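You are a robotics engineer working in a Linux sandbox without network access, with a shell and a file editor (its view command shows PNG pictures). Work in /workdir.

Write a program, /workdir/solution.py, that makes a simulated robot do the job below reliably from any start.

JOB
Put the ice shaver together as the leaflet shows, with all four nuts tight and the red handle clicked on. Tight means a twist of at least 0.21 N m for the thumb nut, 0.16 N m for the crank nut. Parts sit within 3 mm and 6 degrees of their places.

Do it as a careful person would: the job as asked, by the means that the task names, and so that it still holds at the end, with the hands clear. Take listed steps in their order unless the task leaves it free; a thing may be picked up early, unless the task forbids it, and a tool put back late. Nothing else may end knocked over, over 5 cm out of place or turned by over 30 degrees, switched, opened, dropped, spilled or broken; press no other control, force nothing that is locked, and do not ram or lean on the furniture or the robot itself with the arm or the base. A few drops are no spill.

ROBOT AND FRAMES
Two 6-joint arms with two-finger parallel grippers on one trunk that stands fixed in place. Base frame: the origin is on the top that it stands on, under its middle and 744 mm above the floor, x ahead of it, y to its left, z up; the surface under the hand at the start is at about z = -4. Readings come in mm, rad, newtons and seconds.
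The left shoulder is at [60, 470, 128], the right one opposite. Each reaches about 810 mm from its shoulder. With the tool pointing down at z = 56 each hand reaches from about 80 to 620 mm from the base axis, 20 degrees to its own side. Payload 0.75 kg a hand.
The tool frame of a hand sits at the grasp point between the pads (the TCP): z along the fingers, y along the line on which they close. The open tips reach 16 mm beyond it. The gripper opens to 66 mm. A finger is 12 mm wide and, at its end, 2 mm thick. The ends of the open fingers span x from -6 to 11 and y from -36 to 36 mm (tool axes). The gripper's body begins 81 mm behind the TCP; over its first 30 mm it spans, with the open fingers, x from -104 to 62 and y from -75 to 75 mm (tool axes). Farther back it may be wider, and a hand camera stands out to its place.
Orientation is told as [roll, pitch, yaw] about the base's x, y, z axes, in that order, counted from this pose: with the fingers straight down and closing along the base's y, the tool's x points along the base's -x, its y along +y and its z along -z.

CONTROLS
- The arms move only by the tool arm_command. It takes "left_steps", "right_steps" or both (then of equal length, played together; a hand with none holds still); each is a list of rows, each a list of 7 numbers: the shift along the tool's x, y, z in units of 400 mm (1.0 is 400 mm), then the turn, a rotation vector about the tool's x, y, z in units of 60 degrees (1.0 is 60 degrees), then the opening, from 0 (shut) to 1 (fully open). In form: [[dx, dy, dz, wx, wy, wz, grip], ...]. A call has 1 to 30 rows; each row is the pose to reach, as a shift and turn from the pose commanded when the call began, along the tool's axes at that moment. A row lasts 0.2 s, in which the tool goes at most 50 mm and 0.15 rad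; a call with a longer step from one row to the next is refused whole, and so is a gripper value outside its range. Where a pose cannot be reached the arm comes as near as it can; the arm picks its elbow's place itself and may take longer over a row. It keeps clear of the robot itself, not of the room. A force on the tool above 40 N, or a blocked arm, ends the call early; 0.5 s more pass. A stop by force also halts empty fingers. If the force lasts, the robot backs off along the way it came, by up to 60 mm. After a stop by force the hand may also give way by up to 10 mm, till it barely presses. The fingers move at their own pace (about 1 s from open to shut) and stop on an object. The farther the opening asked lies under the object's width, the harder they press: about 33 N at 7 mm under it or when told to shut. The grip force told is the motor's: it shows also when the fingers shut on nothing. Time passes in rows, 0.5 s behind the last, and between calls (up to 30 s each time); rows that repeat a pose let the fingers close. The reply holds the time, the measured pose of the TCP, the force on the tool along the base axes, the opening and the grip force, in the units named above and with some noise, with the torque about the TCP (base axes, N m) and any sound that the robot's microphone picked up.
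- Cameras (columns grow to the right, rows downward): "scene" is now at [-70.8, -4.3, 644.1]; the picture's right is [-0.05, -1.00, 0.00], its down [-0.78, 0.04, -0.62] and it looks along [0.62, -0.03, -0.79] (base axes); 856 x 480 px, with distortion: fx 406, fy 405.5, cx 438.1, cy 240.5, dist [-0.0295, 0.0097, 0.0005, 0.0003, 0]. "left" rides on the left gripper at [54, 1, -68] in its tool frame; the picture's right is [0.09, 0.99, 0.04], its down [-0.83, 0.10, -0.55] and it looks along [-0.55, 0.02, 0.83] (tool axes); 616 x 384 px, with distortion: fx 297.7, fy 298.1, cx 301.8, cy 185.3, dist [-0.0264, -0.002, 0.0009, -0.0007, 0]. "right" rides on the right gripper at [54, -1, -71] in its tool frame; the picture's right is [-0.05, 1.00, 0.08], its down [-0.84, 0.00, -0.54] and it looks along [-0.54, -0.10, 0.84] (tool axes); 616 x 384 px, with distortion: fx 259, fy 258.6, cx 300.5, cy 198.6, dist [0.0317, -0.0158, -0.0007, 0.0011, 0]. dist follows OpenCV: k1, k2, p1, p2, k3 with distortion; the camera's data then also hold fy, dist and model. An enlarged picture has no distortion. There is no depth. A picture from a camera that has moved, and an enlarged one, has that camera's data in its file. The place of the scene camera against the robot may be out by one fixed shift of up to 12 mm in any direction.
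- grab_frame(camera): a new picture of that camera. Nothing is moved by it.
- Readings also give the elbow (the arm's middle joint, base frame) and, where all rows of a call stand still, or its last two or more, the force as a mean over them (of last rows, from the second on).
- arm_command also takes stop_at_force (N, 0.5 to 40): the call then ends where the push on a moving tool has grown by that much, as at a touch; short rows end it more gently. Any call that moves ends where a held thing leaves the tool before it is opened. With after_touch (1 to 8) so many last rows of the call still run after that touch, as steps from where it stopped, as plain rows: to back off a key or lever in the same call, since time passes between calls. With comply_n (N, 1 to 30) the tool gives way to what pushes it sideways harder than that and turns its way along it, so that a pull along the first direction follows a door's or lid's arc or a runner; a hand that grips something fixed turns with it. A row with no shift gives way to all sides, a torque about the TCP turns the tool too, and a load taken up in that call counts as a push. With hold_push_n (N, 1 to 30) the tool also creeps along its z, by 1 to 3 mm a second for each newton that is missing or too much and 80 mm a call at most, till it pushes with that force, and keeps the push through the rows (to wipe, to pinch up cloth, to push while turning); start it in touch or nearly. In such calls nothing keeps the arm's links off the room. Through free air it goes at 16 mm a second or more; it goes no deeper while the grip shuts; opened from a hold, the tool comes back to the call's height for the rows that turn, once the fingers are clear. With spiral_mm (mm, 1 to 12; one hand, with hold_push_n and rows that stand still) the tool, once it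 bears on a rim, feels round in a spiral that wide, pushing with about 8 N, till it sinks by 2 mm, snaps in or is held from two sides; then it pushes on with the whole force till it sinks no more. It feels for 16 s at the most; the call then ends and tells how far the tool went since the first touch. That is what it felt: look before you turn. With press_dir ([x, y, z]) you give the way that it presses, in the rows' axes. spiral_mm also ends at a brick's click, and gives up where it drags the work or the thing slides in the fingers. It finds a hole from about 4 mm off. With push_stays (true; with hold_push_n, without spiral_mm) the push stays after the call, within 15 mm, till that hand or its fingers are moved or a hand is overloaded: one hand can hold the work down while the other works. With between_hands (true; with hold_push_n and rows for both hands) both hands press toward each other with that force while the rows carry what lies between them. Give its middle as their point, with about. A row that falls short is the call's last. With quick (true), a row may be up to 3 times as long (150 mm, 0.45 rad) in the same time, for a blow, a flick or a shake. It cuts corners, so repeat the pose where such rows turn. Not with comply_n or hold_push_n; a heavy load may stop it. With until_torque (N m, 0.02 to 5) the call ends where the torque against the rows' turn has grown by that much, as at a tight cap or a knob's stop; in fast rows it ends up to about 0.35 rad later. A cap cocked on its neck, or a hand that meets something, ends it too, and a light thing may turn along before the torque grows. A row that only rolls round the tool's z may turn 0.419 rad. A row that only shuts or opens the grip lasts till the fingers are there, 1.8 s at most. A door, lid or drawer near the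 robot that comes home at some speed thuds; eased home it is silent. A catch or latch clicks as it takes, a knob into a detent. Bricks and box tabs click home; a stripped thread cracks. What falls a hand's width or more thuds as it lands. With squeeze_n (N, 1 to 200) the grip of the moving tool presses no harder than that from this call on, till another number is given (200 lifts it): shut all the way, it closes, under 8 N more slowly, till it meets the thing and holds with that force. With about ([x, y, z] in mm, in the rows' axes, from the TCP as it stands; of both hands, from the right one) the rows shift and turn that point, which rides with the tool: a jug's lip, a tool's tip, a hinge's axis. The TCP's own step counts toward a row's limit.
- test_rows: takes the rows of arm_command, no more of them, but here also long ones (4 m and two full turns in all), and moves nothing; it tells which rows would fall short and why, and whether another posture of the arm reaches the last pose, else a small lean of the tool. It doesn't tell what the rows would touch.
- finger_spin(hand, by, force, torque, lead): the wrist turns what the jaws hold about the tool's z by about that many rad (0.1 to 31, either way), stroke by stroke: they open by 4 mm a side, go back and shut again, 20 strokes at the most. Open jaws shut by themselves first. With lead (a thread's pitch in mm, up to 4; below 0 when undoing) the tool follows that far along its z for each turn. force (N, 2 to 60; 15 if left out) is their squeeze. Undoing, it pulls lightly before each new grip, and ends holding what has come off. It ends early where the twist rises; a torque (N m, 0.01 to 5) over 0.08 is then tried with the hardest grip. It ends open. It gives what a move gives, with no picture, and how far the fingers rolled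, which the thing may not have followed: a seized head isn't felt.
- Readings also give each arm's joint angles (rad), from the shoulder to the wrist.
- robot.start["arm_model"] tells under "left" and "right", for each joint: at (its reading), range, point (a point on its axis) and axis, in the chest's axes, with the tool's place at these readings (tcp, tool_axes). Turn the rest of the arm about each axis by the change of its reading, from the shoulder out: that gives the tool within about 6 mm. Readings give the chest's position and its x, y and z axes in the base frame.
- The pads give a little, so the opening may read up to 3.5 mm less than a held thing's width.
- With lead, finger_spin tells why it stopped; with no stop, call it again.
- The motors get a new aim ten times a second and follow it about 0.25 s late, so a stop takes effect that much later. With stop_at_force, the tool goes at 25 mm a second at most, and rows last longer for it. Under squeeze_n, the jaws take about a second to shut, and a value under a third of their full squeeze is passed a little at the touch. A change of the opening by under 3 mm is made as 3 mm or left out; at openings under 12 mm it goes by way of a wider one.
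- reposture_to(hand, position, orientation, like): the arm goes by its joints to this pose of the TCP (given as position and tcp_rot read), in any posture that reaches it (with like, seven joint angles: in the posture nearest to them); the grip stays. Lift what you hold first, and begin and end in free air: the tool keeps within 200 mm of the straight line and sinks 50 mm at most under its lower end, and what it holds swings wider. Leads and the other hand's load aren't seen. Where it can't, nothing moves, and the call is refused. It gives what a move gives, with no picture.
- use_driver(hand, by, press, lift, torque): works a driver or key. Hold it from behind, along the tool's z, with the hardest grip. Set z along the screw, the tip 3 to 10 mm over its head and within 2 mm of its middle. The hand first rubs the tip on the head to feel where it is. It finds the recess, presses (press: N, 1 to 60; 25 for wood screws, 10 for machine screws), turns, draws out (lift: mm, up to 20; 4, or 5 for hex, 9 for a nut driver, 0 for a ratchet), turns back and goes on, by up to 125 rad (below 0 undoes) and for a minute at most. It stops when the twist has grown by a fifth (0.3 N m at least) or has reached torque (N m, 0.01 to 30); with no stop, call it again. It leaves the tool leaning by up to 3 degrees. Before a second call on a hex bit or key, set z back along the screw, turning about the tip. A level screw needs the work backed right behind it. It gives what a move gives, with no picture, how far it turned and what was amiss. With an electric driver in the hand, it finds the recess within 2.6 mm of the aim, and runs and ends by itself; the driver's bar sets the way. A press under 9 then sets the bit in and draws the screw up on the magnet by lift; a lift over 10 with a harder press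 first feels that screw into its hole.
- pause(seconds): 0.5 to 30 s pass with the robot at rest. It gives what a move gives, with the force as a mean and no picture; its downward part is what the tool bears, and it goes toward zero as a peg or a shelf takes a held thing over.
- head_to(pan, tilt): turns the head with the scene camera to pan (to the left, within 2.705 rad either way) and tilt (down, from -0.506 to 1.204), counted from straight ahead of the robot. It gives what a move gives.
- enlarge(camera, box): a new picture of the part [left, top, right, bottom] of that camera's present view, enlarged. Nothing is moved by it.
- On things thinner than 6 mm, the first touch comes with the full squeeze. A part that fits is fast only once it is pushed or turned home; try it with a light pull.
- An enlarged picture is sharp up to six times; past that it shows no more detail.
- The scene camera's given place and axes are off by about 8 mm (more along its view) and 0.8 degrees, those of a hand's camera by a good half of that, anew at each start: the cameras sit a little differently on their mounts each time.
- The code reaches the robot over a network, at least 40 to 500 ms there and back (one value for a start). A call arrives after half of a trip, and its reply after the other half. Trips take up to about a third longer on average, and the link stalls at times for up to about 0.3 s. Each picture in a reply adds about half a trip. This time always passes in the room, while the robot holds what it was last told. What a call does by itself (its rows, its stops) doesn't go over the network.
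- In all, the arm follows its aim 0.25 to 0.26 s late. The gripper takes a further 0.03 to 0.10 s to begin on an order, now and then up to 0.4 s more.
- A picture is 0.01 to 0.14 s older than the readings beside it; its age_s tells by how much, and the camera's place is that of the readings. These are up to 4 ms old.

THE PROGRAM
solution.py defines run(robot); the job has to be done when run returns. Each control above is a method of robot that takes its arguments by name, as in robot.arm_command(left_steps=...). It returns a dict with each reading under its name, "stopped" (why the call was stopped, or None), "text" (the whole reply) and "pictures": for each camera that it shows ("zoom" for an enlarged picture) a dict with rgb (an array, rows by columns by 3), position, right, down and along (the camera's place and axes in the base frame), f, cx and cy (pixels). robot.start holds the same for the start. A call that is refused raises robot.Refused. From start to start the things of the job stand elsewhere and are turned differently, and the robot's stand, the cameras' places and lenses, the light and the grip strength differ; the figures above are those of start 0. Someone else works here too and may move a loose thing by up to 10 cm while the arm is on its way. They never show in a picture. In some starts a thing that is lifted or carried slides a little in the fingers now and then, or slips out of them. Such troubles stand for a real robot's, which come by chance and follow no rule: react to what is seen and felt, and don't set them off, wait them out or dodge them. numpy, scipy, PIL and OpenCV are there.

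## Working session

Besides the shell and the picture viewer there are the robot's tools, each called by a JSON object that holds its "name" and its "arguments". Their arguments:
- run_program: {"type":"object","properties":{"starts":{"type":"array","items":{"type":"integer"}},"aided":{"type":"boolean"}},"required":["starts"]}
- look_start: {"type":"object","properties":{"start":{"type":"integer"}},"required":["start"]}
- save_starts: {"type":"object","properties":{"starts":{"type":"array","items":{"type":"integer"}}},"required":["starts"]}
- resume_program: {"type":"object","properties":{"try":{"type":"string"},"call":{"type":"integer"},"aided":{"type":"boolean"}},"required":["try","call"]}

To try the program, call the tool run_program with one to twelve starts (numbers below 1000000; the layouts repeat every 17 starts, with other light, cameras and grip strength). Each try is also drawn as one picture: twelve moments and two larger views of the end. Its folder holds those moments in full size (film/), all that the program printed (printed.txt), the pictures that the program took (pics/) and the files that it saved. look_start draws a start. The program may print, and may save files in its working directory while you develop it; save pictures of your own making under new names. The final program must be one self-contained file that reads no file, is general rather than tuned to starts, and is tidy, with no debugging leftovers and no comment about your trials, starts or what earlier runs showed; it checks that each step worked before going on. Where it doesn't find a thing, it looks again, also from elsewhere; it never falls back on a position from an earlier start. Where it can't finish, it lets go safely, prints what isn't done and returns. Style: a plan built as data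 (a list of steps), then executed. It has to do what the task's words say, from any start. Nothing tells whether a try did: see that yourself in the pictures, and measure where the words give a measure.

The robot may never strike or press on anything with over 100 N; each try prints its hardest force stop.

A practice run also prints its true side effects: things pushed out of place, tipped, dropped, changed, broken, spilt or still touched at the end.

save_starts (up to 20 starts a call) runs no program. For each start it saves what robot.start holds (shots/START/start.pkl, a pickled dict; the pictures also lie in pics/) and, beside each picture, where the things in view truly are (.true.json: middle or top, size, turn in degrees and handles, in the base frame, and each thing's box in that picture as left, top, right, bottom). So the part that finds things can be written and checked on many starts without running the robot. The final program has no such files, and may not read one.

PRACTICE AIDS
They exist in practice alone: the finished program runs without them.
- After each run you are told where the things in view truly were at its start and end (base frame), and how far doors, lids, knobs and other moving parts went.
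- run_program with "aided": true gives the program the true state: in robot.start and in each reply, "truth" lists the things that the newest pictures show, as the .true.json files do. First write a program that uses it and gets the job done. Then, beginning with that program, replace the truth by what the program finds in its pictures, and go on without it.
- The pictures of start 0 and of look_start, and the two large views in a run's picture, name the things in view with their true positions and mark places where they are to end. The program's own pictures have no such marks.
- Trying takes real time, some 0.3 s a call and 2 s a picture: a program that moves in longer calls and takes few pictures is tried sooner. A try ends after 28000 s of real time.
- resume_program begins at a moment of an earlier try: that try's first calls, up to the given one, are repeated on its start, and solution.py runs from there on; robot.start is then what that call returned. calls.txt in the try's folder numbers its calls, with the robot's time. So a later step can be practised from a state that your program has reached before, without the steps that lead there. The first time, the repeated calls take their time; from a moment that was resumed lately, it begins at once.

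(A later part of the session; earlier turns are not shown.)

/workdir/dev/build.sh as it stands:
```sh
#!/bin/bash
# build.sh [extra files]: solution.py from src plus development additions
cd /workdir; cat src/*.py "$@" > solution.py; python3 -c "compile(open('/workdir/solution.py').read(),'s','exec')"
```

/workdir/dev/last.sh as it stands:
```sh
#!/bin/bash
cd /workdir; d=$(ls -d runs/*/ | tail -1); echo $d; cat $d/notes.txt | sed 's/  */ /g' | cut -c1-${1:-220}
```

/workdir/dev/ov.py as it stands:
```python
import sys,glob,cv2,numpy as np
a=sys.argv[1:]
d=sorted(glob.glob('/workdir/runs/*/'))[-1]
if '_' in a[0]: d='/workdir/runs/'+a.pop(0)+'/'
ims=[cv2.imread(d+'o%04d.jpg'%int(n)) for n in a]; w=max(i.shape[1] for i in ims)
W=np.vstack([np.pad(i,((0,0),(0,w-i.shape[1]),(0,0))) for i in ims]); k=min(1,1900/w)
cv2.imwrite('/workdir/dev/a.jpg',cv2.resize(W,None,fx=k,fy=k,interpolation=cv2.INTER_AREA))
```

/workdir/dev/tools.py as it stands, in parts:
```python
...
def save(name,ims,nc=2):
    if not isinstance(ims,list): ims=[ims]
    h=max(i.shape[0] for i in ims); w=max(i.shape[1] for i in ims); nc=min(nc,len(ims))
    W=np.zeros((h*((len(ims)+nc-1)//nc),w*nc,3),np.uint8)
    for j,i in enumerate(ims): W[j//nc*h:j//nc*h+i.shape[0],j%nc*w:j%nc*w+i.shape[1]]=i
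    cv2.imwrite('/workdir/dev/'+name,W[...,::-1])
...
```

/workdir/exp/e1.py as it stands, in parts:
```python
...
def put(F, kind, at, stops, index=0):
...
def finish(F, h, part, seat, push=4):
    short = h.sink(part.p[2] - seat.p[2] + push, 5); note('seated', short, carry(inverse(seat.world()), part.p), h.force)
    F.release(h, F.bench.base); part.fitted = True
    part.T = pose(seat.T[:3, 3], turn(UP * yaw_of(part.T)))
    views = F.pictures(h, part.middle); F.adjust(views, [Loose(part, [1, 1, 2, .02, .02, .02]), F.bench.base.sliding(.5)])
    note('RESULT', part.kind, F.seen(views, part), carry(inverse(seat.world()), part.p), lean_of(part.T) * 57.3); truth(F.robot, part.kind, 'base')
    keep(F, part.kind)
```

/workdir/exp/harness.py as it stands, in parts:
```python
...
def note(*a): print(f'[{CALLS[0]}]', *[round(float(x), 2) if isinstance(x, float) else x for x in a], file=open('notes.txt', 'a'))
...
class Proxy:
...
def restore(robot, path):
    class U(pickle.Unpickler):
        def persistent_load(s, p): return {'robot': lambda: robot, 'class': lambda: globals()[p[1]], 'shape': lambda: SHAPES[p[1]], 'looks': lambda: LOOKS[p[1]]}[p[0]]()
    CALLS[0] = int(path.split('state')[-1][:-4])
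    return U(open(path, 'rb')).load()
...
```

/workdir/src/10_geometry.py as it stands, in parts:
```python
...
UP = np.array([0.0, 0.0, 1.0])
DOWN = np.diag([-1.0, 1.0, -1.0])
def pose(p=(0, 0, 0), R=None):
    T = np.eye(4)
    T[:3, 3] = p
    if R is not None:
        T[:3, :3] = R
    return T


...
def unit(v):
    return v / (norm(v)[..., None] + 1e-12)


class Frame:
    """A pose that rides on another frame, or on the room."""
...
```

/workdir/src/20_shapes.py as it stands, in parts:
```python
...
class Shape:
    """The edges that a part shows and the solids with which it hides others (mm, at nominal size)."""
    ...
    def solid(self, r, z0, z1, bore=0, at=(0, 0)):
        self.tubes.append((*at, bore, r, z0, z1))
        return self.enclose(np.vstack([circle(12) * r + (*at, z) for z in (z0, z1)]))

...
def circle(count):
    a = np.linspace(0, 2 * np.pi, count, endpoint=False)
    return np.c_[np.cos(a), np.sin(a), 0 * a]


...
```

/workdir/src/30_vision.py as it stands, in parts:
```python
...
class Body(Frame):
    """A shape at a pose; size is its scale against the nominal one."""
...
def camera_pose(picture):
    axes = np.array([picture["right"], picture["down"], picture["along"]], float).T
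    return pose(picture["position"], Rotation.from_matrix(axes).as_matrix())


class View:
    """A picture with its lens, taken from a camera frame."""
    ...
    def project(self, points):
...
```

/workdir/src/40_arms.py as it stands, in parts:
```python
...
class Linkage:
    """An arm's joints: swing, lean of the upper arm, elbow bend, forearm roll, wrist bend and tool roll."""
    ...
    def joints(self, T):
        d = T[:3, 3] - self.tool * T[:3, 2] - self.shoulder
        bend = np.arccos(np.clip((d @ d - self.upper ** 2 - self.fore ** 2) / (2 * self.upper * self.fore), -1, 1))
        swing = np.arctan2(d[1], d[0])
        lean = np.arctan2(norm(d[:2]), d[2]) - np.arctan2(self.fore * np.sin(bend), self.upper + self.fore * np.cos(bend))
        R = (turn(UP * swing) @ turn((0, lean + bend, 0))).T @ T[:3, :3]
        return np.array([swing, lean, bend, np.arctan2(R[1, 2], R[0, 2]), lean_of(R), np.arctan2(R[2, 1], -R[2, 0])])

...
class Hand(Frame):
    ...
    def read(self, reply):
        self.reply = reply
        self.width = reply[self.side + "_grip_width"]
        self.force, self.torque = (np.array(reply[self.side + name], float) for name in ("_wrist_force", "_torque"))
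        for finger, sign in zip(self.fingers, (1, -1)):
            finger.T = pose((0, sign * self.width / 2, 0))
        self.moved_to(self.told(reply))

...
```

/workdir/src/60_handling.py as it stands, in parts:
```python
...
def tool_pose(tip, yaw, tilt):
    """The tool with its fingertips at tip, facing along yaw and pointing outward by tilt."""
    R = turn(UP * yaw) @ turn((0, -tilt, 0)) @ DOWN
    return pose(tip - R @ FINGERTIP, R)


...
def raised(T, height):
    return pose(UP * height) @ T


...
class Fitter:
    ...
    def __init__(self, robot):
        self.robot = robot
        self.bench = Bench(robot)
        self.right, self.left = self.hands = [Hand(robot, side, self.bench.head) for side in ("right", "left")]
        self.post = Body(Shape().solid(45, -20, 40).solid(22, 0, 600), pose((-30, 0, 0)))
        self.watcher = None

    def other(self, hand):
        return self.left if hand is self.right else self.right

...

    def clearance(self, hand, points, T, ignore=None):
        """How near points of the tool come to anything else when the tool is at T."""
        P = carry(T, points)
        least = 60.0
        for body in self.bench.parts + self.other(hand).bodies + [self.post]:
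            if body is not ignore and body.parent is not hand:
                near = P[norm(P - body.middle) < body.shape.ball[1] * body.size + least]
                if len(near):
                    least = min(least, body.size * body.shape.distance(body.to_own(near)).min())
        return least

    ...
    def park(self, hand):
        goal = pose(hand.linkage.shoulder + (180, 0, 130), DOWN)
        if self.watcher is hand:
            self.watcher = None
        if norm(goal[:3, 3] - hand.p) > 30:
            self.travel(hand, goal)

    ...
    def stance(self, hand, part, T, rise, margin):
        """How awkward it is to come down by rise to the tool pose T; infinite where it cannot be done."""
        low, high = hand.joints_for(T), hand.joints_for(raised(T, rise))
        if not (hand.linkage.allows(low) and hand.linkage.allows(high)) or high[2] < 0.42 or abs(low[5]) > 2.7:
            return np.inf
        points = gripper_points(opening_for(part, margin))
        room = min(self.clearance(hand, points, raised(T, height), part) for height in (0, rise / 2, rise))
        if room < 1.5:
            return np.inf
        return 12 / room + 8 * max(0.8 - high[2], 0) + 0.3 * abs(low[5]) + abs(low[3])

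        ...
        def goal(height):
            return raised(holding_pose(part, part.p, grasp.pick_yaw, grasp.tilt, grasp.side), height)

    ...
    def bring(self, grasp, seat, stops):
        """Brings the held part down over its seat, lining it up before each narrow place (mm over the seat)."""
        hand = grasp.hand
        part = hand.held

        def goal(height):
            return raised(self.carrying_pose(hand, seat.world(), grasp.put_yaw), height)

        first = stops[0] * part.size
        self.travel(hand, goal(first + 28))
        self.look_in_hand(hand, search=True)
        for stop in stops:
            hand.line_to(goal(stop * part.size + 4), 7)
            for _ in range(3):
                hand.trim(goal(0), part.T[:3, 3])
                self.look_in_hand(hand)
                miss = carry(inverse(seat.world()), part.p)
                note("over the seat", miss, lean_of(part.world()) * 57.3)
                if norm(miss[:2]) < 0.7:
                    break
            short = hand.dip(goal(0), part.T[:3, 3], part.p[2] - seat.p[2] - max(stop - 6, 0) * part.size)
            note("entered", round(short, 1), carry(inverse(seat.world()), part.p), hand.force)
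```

```bash
cd /workdir; python3 dev/ov.py 340 345 350; sed 's/  */ /g' runs/018_start16/moves.txt | grep -E "^(24[0-9]|25[0-9]|34[0-9]) "
```

```text
240 right 4 daim [ -8.7 -36.1 122.4 0.3 -101.8 -12.2] dq [ -2.4 -14.6 107.5 5.8 -94.7 -4.6] lag [ -3.6 -18. 8.7 -2.5 -3.6 -3.8] F [ 7.6 13.3 3.4] [-0.11 0.05 -0.1 ] 18.0 t 303.8
241 right 2 daim [ 3.6 18. -8.7 -2.5 1.7 6.1] dq [-0.8 1.4 -1.6 -4. -3.2 -1. ] lag [ 0.8 -1.4 1.6 -1. 1.3 3.3] F [-0.1 -1.3 -0.2] [ 0.04 -0.1 -0.03] 18.0 t 304.8
242 right 2 daim [-0.8 1.4 -1.6 3.8 3.5 -1. ] dq [ 0.3 -0.2 1.5 -0.3 0.7 0.3] lag [-0.3 0.2 -1.5 3.1 4.1 2. ] F [-2.3 -2.6 -3. ] [ 0. -0.09 0. ] 18.0 t 305.8
243 right 2 daim [ 0.3 -0.2 1.5 -0.6 -1.5 0.4] dq [-0.6 -0.2 0.2 2.1 3.1 -1.5] lag [ 0.6 0.2 -0.2 0.3 -0.5 3.9] F [ 0.2 -1.6 -1.6] [ 0.06 -0.08 0.05] 18.0 t 306.7
247 right 2 daim [ 0. 0.5 -0.2 1.1 -1.7 1.3] dq [ 0.2 -1.3 1.5 -1.2 -4.7 1.4] lag [-0.2 1.3 -1.5 3.6 1.4 3.4] F [3.7 4.5 1.7] [ 0.06 -0.08 0.1 ] 18.0 t 308.3
248 right 2 daim [ 0.2 -1.3 1.5 -0.4 0.7 0. ] dq [-0.1 0.6 -0.2 0. -0.3 -0.1] lag [ 0.1 -0.6 0.2 3.2 2.4 3.5] F [5.8 8.1 1.8] [ 0.04 -0.09 0.07] 18.0 t 309.2
249 right 2 daim [-0.1 0.6 -0.2 0.1 0.2 -0.1] dq [ 0.7 0.5 4.8 -0.3 -5.3 0.9] lag [-0.7 -0.5 -4.8 3.6 7.9 2.6] F [3.8 7.6 1.6] [ 0.08 -0.06 0.09] 18.0 t 310.2
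250 right 2 daim [ 0.7 0.5 4.8 -1.6 -4.7 0.7] dq [-1.5 0.1 4. 2.5 -1.9 -2.3] lag [ 1.5 -0.1 -4. -0.4 5.1 5.5] F [2.3 4.6 0.6] [ 0.04 -0.13 -0.02] 18.0 t 311.2
254 right 2 daim [-1.1 17.9 4. 1.3 -5.3 -1.8] dq [-0.4 -0.5 4.3 3.3 -7.1 1.1] lag [ 0.4 18.2 -4.3 -1.8 6.4 2.6] F [0.6 1.6 3.7] [-0.18 0.02 -0.01] 18.0 t 312.8
256 right 21 daim [ -6.9 51.7 266. 6.4 -319. -13.1] dq [ -5. 49.8 249.4 7.6 -304.8 -5.8] lag [-1.5 20. 12.3 -2.9 -7.7 -4.7] F [-0.9 1.1 12.8] [-0.42 0.21 -0.07] 18.0 t 318.1
257 right 1 daim [ 1.2 -18. -10.3 2.3 6.2 3.7] dq [ 0.2 -0.3 0.1 -0.1 0.2 0.2] lag [-0.5 2.3 1.9 -0.5 -1.7 -1.1] F [-2.5 -3.3 2.9] [-0.01 -0.07 -0.02] 18.0 t 318.9
258 right 1 daim [0. 0. 0. 0. 0. 0.] dq [ 0.2 -0.2 0.3 -0.1 -0.1 0.2] lag [-0.6 2.5 1.6 -0.4 -1.6 -1.4] F [-3.5 -3.9 -0.3] [ 0.05 -0.11 -0.05] 27.9 t 319.8
259 right 4 daim [ 5.7 -51.5 -102.6 -3.5 132.8 9.7] dq [ 4.8 -33.9 -90.4 0.2 129.6 7.1] lag [ 0.3 -15.2 -10.6 -4.1 1.6 1.3] F [-0.3 0.5 -4.8] [ 0.05 -0.06 -0.05] 27.9 t 321.2
341 left 4 daim [ 7.4 23. 29.9 -0.5 -54.4 11.2] dq [ 2.6 26.2 31.5 -0.9 -54.4 0.8] lag [ 3.5 7.7 9.8 4.5 -4.6 5.6] F [ 1.9 -1.3 3.3] [0.1 0.08 0. ] 15.8 t 422.1
342 left 1 daim [0. 0. 0. 0. 0. 0.] dq [ 0.2 -1.1 2.9 -1.4 -6.2 -1.3] lag [3.3 8.8 6.9 6. 1.6 6.9] F [ 5.2 -3.8 7.4] [0.1 0.14 0.14] 3.4 t 423.3
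343 left 3 daim [ 0.5 -59.9 -69.9 0.2 93.3 -0.1] dq [ 0.6 -29.7 -51.9 3.6 92.3 -1.1] lag [ 3.2 -21.4 -11.1 2.6 2.6 7.8] F [ 0. 1.4 -7.1] [-0.04 -0.19 0.01] 3.4 t 424.4
346 left 5 daim [ 2.1 -5.9 -279.1 0.1 321.9 0.6] dq [ 7.6 -38.2 -264.1 -2.4 309.9 2.1] lag [ -2.2 10.9 -25.9 4.7 14.1 5.2] F [-12.4 8.2 -5.7] [-0.1 -0.12 0.05] 3.4 t 427.3
347 left 15 daim [-809.7 -220.7 332.6 -11.4 -137.9 -824.7] dq [-812.3 -188.6 299. -5.2 -124.5 -809.9] lag [ 0.4 -21.2 7.7 -1.5 0.7 -9.7] F [ 2.5 -15.2 0. ] [ 0.16 -0.1 -0.14] 3.4 t 430.9
348 left 6 daim [ 5.2 95.8 223.7 0.3 -294.1 1.1] dq [ 2.4 59.2 221.5 -9.6 -295.3 -6.8] lag [ 3.2 15.4 9.8 8.5 1.9 -1.7] F [ 0.5 -2.6 6.6] [0.13 0.54 0.03] 8.7 t 432.7
```

View /workdir/dev/a.jpg

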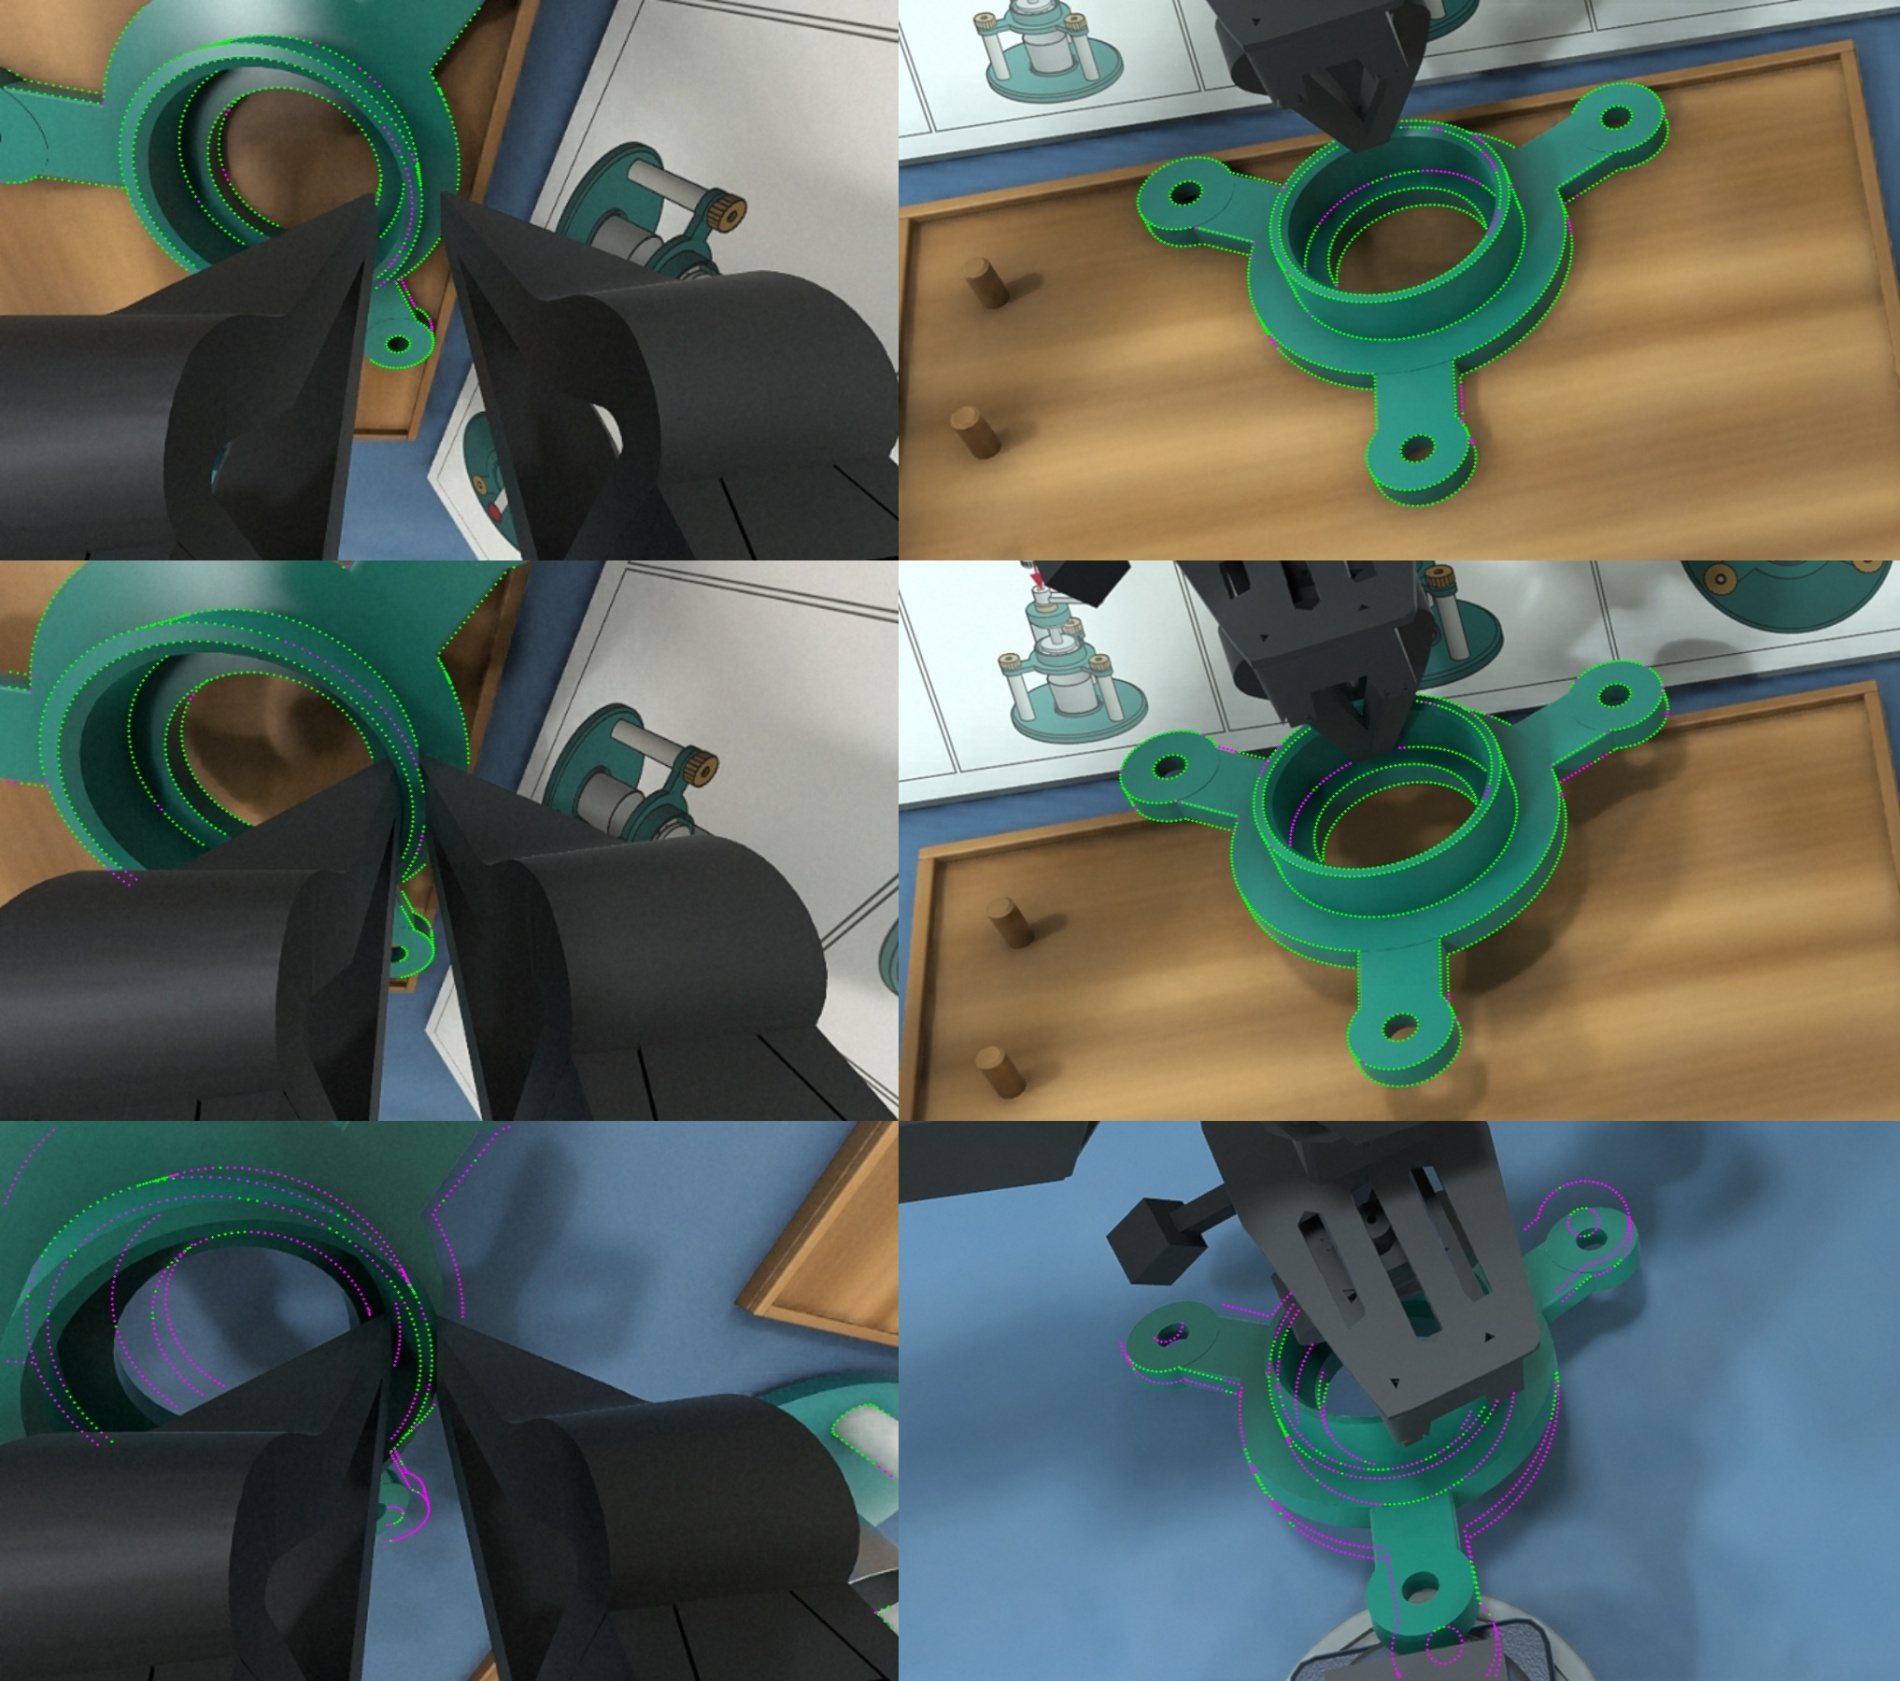

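```bash
cd /workdir; ls shots; ls runs/018_start16/film; python3 - <<'EOF'
import json,glob,numpy as np
for s in range(17):
    f=glob.glob(f'/workdir/shots/{s}/pics/*scene*.true.json')
    if not f: continue
    t=json.load(open(f[0])); t=t if isinstance(t,list) else t.get('things',t)
    if s==0: print([x['name'] for x in t], t[0])
    T={}
    for f in glob.glob(f'/workdir/shots/{s}/pics/*.true.json'):
        t=json.load(open(f)); t=t if isinstance(t,list) else t.get('things',t)
        for x in t: T[x['name']]=x
    print(s,[(k[:12],x['centre'][:2],x['size'][:2],x['yaw']) for k,x in T.items() if 'board' in k or 'base' in k or not any(w in k for w in('shaver','nut','crank','cup','disc','chamber','pusher','bush'))])
EOF
```

```text
0
1
10
11
12
13
14
15
16
2
3
4
5
6
7
8
9
00_96s.png
01_110s.png
02_131s.png
03_147s.png
04_169s.png
05_204s.png
06_230s.png
07_272s.png
08_304s.png
09_339s.png
10_401s.png
11_433s.png
['shaver base', 'steel ice cup', 'shaver leg', 'shaver leg', 'shaver leg', 'shaver deck', 'grating disc', 'ice chamber', 'spiked pusher', 'chamber head', 'brass bush', 'crank arm', 'thumb nut', 'thumb nut', 'thumb nut', 'crank nut'] {'name': 'shaver base', 'centre': [351.0, -42.0, 53.0], 'size': [184.0, 184.0, 114.0], 'yaw': -94.0, 'tilt': 0, 'foot_top_z': [-4.0, 110.0], 'box': [399, 212, 497, 324]}
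0 [('shaver base', [351.0, -42.0], [184.0, 184.0], -94.0)]
1 [('shaver base', [332.0, -61.0], [203.0, 203.0], -92.0)]
2 [('shaver base', [322.0, -89.0], [198.0, 198.0], -97.0)]
3 [('shaver base', [381.0, -70.0], [204.0, 204.0], -82.0)]
4 [('shaver base', [313.0, -34.0], [178.0, 178.0], -104.0)]
5 [('shaver base', [319.0, -98.0], [180.0, 180.0], -99.0)]
6 [('shaver base', [357.0, -115.0], [184.0, 184.0], -77.0)]
7 [('shaver base', [381.0, -116.0], [205.0, 205.0], -87.0)]
8 [('shaver base', [345.0, -134.0], [185.0, 185.0], -92.0)]
9 [('shaver base', [340.0, -78.0], [184.0, 184.0], -103.0)]
10 [('shaver base', [297.0, -100.0], [181.0, 181.0], -106.0)]
11 [('shaver base', [323.0, -98.0], [200.0, 200.0], -100.0)]
12 [('shaver base', [351.0, -100.0], [197.0, 197.0], -88.0)]
13 [('shaver base', [352.0, -62.0], [183.0, 183.0], -80.0)]
14 [('shaver base', [369.0, -111.0], [193.0, 193.0], -85.0)]
15 [('shaver base', [280.0, -139.0], [192.0, 192.0], -82.0)]
16 [('shaver base', [384.0, -79.0], [190.0, 190.0], -104.0)]
```

View /workdir/runs/018_start16/film.png

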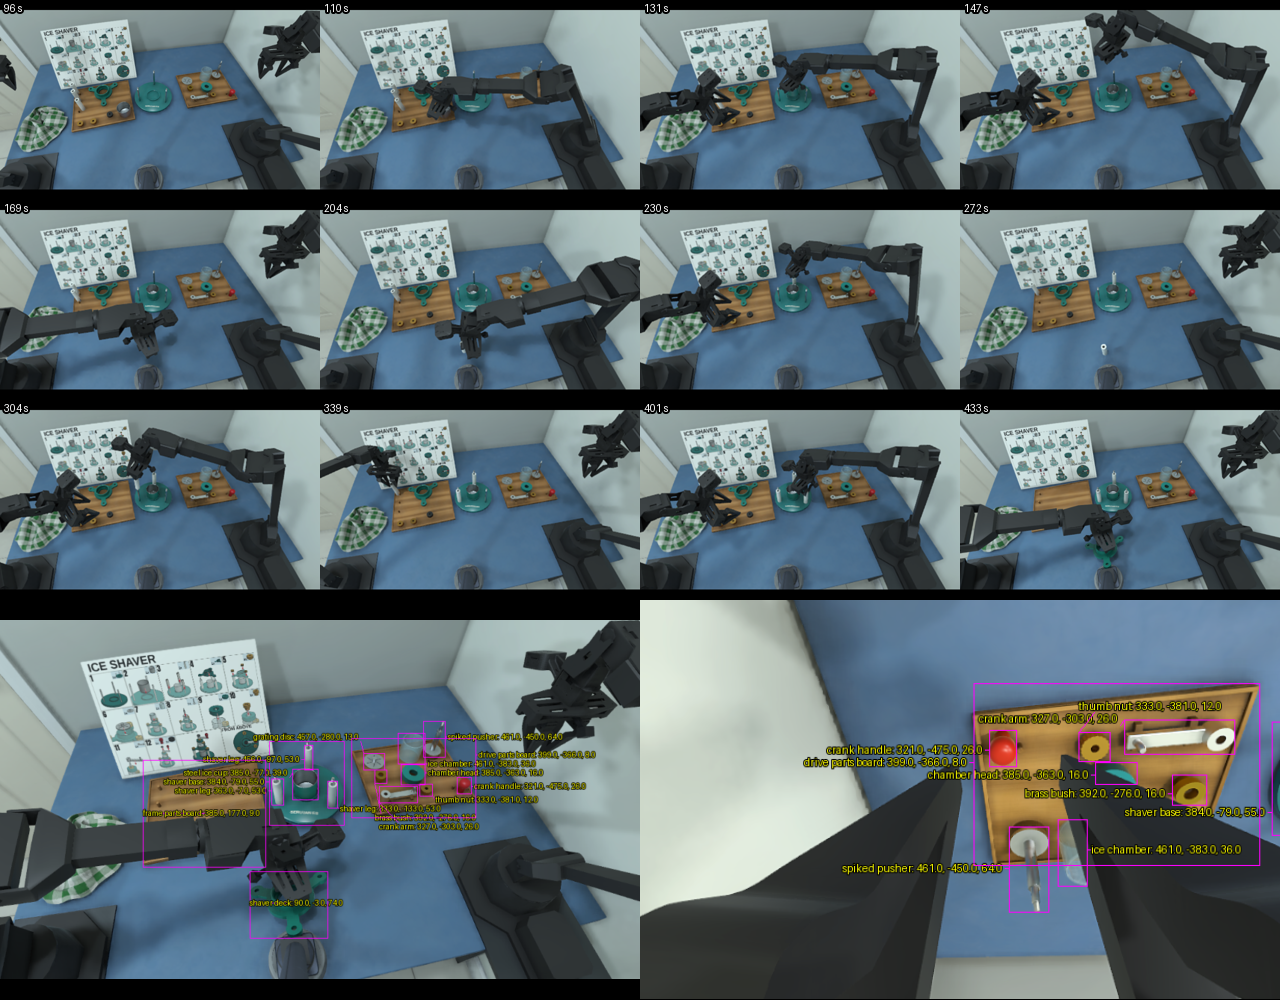

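```bash
cd /workdir; cat > dev/t.py <<'EOF'
exec(open('/workdir/dev/tools.py').read())
ims=[]
for s in (15,10,4,2,11,5):
    st=pickle.load(open(f'/workdir/shots/{s}/start.pkl','rb')); p=st['pictures']['scene']; v=View(p,Frame(camera_pose(p)))
    X,Y=np.meshgrid(np.arange(420,-20,-1.),np.arange(320,-320,-1.),indexing='ij')
    u=v.project(np.dstack([X,Y,0*X-4])).astype(np.float32); im=cv2.remap(v.rgb,u,None,cv2.INTER_CUBIC).clip(0,255).astype(np.uint8)
    for x in range(0,420,50):
        for y in range(-300,301,50): cv2.circle(im,(320-y,420-x),2 if x%100 or y%100 else 3,(255,0,0) if y else (255,255,0),-1)
    ims.append(im)
save('a.png',ims,3)
EOF
python3 dev/t.py
```

```text
(no output)
```

View /workdir/dev/a.png

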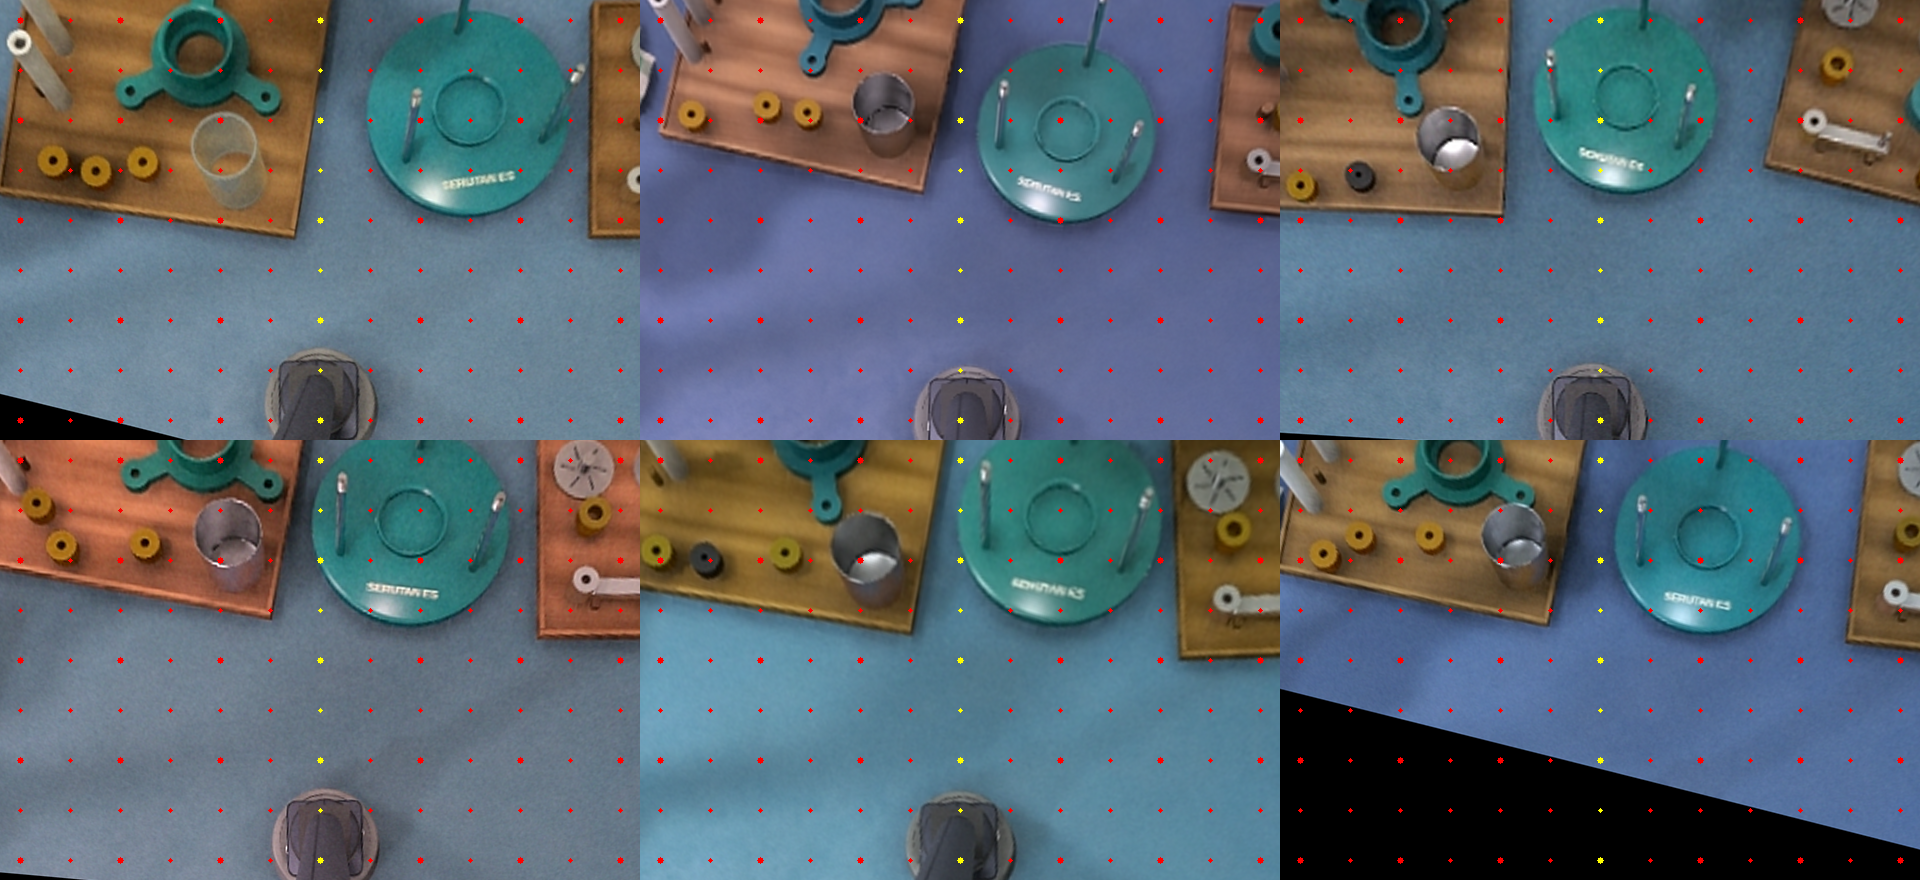

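```bash
cd /workdir; python3 - <<'EOF'
p='src/60_handling.py'; s=open(p).read()
s=s.replace("Body(Shape().solid(45, -20, 40).solid(22, 0, 600), pose((-30, 0, 0)))","Body(Shape().solid(55, -20, 75).solid(30, 0, 600, 0, (-15, 0)), np.eye(4))")
s=s.replace('''    def clearance(self, hand, points, T, ignore=None):''','''    def clearance(self, hand, points, T, ignore=()):''').replace("if body is not ignore and","if body not in ignore and")
s=s.replace("self.clearance(hand, points, raised(T, height), part) for height in (0, rise / 2, rise))","self.clearance(hand, points, raised(T, height), [part] + self.other(hand).bodies)\n                   for height in (0, rise / 2, rise))")
s=s.replace("goal(stop * part.size + 4)","goal(stop * part.size + 6)")
open(p,'w').write(s)
EOF
cat > exp/r.py <<'EOF'
def run(robot):
    robot = Proxy(robot); F = restore(robot,'/workdir/runs/018_start16/state330.pkl'); B=F.bench
    try:
        F.park(F.right)
        finish(F,*put(F,'deck',(0,0,95),(22,)))
    except Exception as e: note(traceback.format_exc())
EOF
dev/build.sh exp/harness.py exp/e1.py exp/r.py
```

```text
(no output)
```

{"name": "resume_program", "arguments": {"try": "018_start16", "call": 330, "aided": true}}

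```text
start 16: the program ran to its end; ended at 432 s after 18 calls; force stops 0; side effects: shaver deck is still touched; picture: runs/019_start16/film.png
truly, at the start (base frame, mm): shaver base middle [384.0, -79.0, 55.0], turned -104.0 degrees; steel ice cup middle [309.0, 69.0, 31.0], turned -121.0 degrees; shaver leg middle [470.0, 309.0, 45.0], turned -155.0 degrees; shaver leg middle [424.0, 298.0, 45.0], turned -117.0 degrees; shaver leg middle [368.0, 272.0, 45.0], turned -110.0 degrees; shaver deck middle [436.0, 174.0, 18.0], turned 93.0 degrees; grating disc middle [457.0, -280.0, 13.0], turned -127.0 degrees; ice chamber middle [461.0, -383.0, 36.0], turned -100.0 degrees; spiked pusher middle [461.0, -450.0, 64.0], turned 128.0 degrees; chamber head middle [385.0, -363.0, 16.0], turned -113.0 degrees; brass bush middle [392.0, -276.0, 16.0], turned -91.0 degrees; crank arm middle [327.0, -303.0, 26.0], turned -89.0 degrees; thumb nut middle [281.0, 274.0, 12.0], turned -50.0 degrees; thumb nut middle [284.0, 215.0, 12.0], turned 155.0 degrees; thumb nut middle [333.0, -381.0, 12.0], turned 33.0 degrees; crank nut middle [308.0, 140.0, 12.0], turned 139.0 degrees
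truly, at the end (base frame, mm): shaver base middle [384.0, -79.0, 55.0], turned -104.0 degrees; steel ice cup middle [385.0, -77.0, 39.0], turned -138.0 degrees; shaver leg middle [333.0, -133.0, 53.0], turned 100.0 degrees; shaver leg middle [363.0, -7.0, 53.0], turned 124.0 degrees; shaver leg middle [456.0, -97.0, 53.0], turned 129.0 degrees; shaver deck middle [375.0, -61.0, 151.0], turned 24.0 degrees; grating disc middle [457.0, -280.0, 13.0], turned -127.0 degrees; ice chamber middle [461.0, -383.0, 36.0], turned -100.0 degrees; spiked pusher middle [461.0, -450.0, 64.0], turned 128.0 degrees; chamber head middle [385.0, -363.0, 16.0], turned -113.0 degrees; brass bush middle [392.0, -276.0, 16.0], turned -91.0 degrees; crank arm middle [327.0, -303.0, 26.0], turned -89.0 degrees; thumb nut middle [282.0, 274.0, 12.0], turned -50.0 degrees; thumb nut middle [285.0, 215.0, 12.0], turned 156.0 degrees; thumb nut middle [333.0, -381.0, 12.0], turned 33.0 degrees; crank nut middle [309.0, 139.0, 12.0], turned 139.0 degrees
```

```bash
cd /workdir; dev/last.sh
```

```text
runs/019_start16/
[332] choose right deck inf [ 0. 17.01 -180. ]
[332] choose left deck 3.7 [ 40. 17.01 -60. ]
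[341] at grasp -1.7 [ 1.14 0.13 1.27 -0.01 -0.12 0.05]
[342] gripped 5.0 4.3 23.8
[345] search [ 3. -0. -1.5 0. -5.73 0. ]
[345] fit left[ 0. -0. 0.1 0. -0. 0. ] pinch[ 2.6 -0.7 -3.7 -0. 5.6 0.2] base[0. 0. 0. 0. 0. 0.]
[345] held deck 0.53
[348] !! arm_command stopped in row 12 (right hand): the arm was blocked (upper arm on something outside); the commanded pose is now the measured one ['the right upper arm leant on something, up to 24 N', 'stops so far: 
[348] Traceback (most recent call last):
 File "solution.py", line 1439, in run
 finish(F,*put(F,'deck',(0,0,95),(22,)))
 ~~~^^^^^^^^^^^^^^^^^^^^^^^^^
 File "solution.py", line 1425, in put
 F.watch(F.other(h))
 ~~~~~~~^^^^^^^^^^^^
 File "solution.py", line 1127, in watch
 self.travel(hand, tool_pose(base - 270 * way + UP * 185, np.arctan2(way[1], way[0]), 0.75))
 ~~~~~~~~~~~^^^^^^^^^^^^^^^^^^^^^^^^^^^^^^^^^^^^^^^^^^^^^^^^^^^^^^^^^^^^^^^^^^^^^^^^^^^^^^^^
 File "solution.py", line 1111, in travel
 hand.go(across)
 ~~~~~~~^^^^^^^^
 File "solution.py", line 811, in go
 raise Trouble(f"the {self.side} arm stopped: {stopped}")
<run_path>.Trouble: the right arm stopped: stopped in row 12 (right hand): the arm was blocked (upper arm on something outside); the commanded pose is now the measured one
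```

```bash
cd /workdir; grep '!!' runs/019_start16/notes.txt; python3 dev/ov.py 345; sed 's/  */ /g' runs/019_start16/moves.txt | tail -7; cat > dev/t.py <<'EOF'
exec(open('/workdir/dev/tools.py').read())
st=pickle.load(open(f'/workdir/shots/16/start.pkl','rb')); L=Linkage(st,'right'); base=np.array([384,-79,-3.]); way=unit((base-L.shoulder)*(1,1,0))
print(L.joints(tool_pose(base-270*way+UP*185,np.arctan2(way[1],way[0]),.75)), L.joints(pose(L.shoulder+(180,0,130),DOWN)), st['arm_model']['right']['range'])
EOF
python3 dev/t.py; ls runs/019_start16/film | tail -1
```

```text
[348] !! arm_command stopped in row 12 (right hand): the arm was blocked (upper arm on something outside); the commanded pose is now the measured one ['the right upper arm leant on something, up to 24 N', 'stops so far: 1', 'stopped in row 12 (right hand): the arm was blocked (upper arm on something outside); the commanded pose is now the measured one']
338 left 4 daim [ -1. 57.1 34.2 47.9 -63.4 -84. ] dq [ 1.4 61.5 33.4 53.1 -68.3 -88.2] lag [ 4.4 10.2 10.3 4.4 -4.1 -7.5] F [ 0.9 -1.5 4.4] [0.09 0.1 0. ] 15.8 t 419.9
341 left 4 daim [ -9.2 36.6 16.5 31.9 -34.9 -52.4] dq [ -1.3 38.6 17.2 37. -35.9 -58.5] lag [-3.3 9.2 7.6 -3.2 -1.5 1. ] F [ 0.9 -2.8 6.2] [0.12 0.13 0.05] 15.5 t 421.6
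342 left 1 daim [0. 0. 0. 0. 0. 0.] dq [-7.9 -0.3 1.5 4.6 -1.9 -4.4] lag [ 4.6 9.4 6. -7.8 0.4 5.3] F [-0.7 0.3 3.6] [-0.05 -0.07 0.01] 5.0 t 422.6
343 left 3 daim [ 0.2 -82.2 -44.4 -43.7 62.6 82.6] dq [ 1.2 -51.3 -30.6 -53.4 62.8 77.7] lag [ 3.6 -21.5 -7.7 1.9 0.3 10.3] F [-0.2 0.1 -7.5] [-0.19 -0.14 -0.02] 5.0 t 423.7
346 left 5 daim [ 2.9 -120.7 -171.7 -116.7 221.8 229.4] dq [ 5.2 -127.2 -155.4 -112.1 204.8 226.6] lag [ 1. -14.6 -24.9 -3. 17.7 13.3] F [ 1.1 -2. -7.5] [-0.16 -0.1 -0.02] 5.0 t 426.0
347 left 15 daim [-168.9 210. -304.8 -688.9 -411.4 1397.8] dq [-163.3 185.8 -312.3 -695.1 -396.3 1406.9] lag [ -4.6 9.6 -17.4 3.2 2.6 4.3] F [-7. 13.2 -3.9] [0.13 0.14 0.05] 5.0 t 429.6
348 right 13 daim [1132.7 -233.8 278.9 -225.2 -758.9 316.8] dq [ 785.4 -166.5 208.2 -144.6 -560.6 202.1] lag [0. 0. 0. 0. 0. 0.] F [-2.5 -1.2 -4.4] [ 0.15 -0.02 -0.03] 28.5 t 432.4
[ 0.88 -0.74  2.35 -0.    0.78  0.  ] [ 0.   -0.39  1.8   0.    1.73  0.  ] [[-3.05433, 3.05433], [-1.81514, 1.22173], [0.0, 0.0], [0.03491, 3.10669], [-3.05433, 3.05433], [-1.8326, 2.19911], [-3.05433, 3.05433]]
11_432s.png
```

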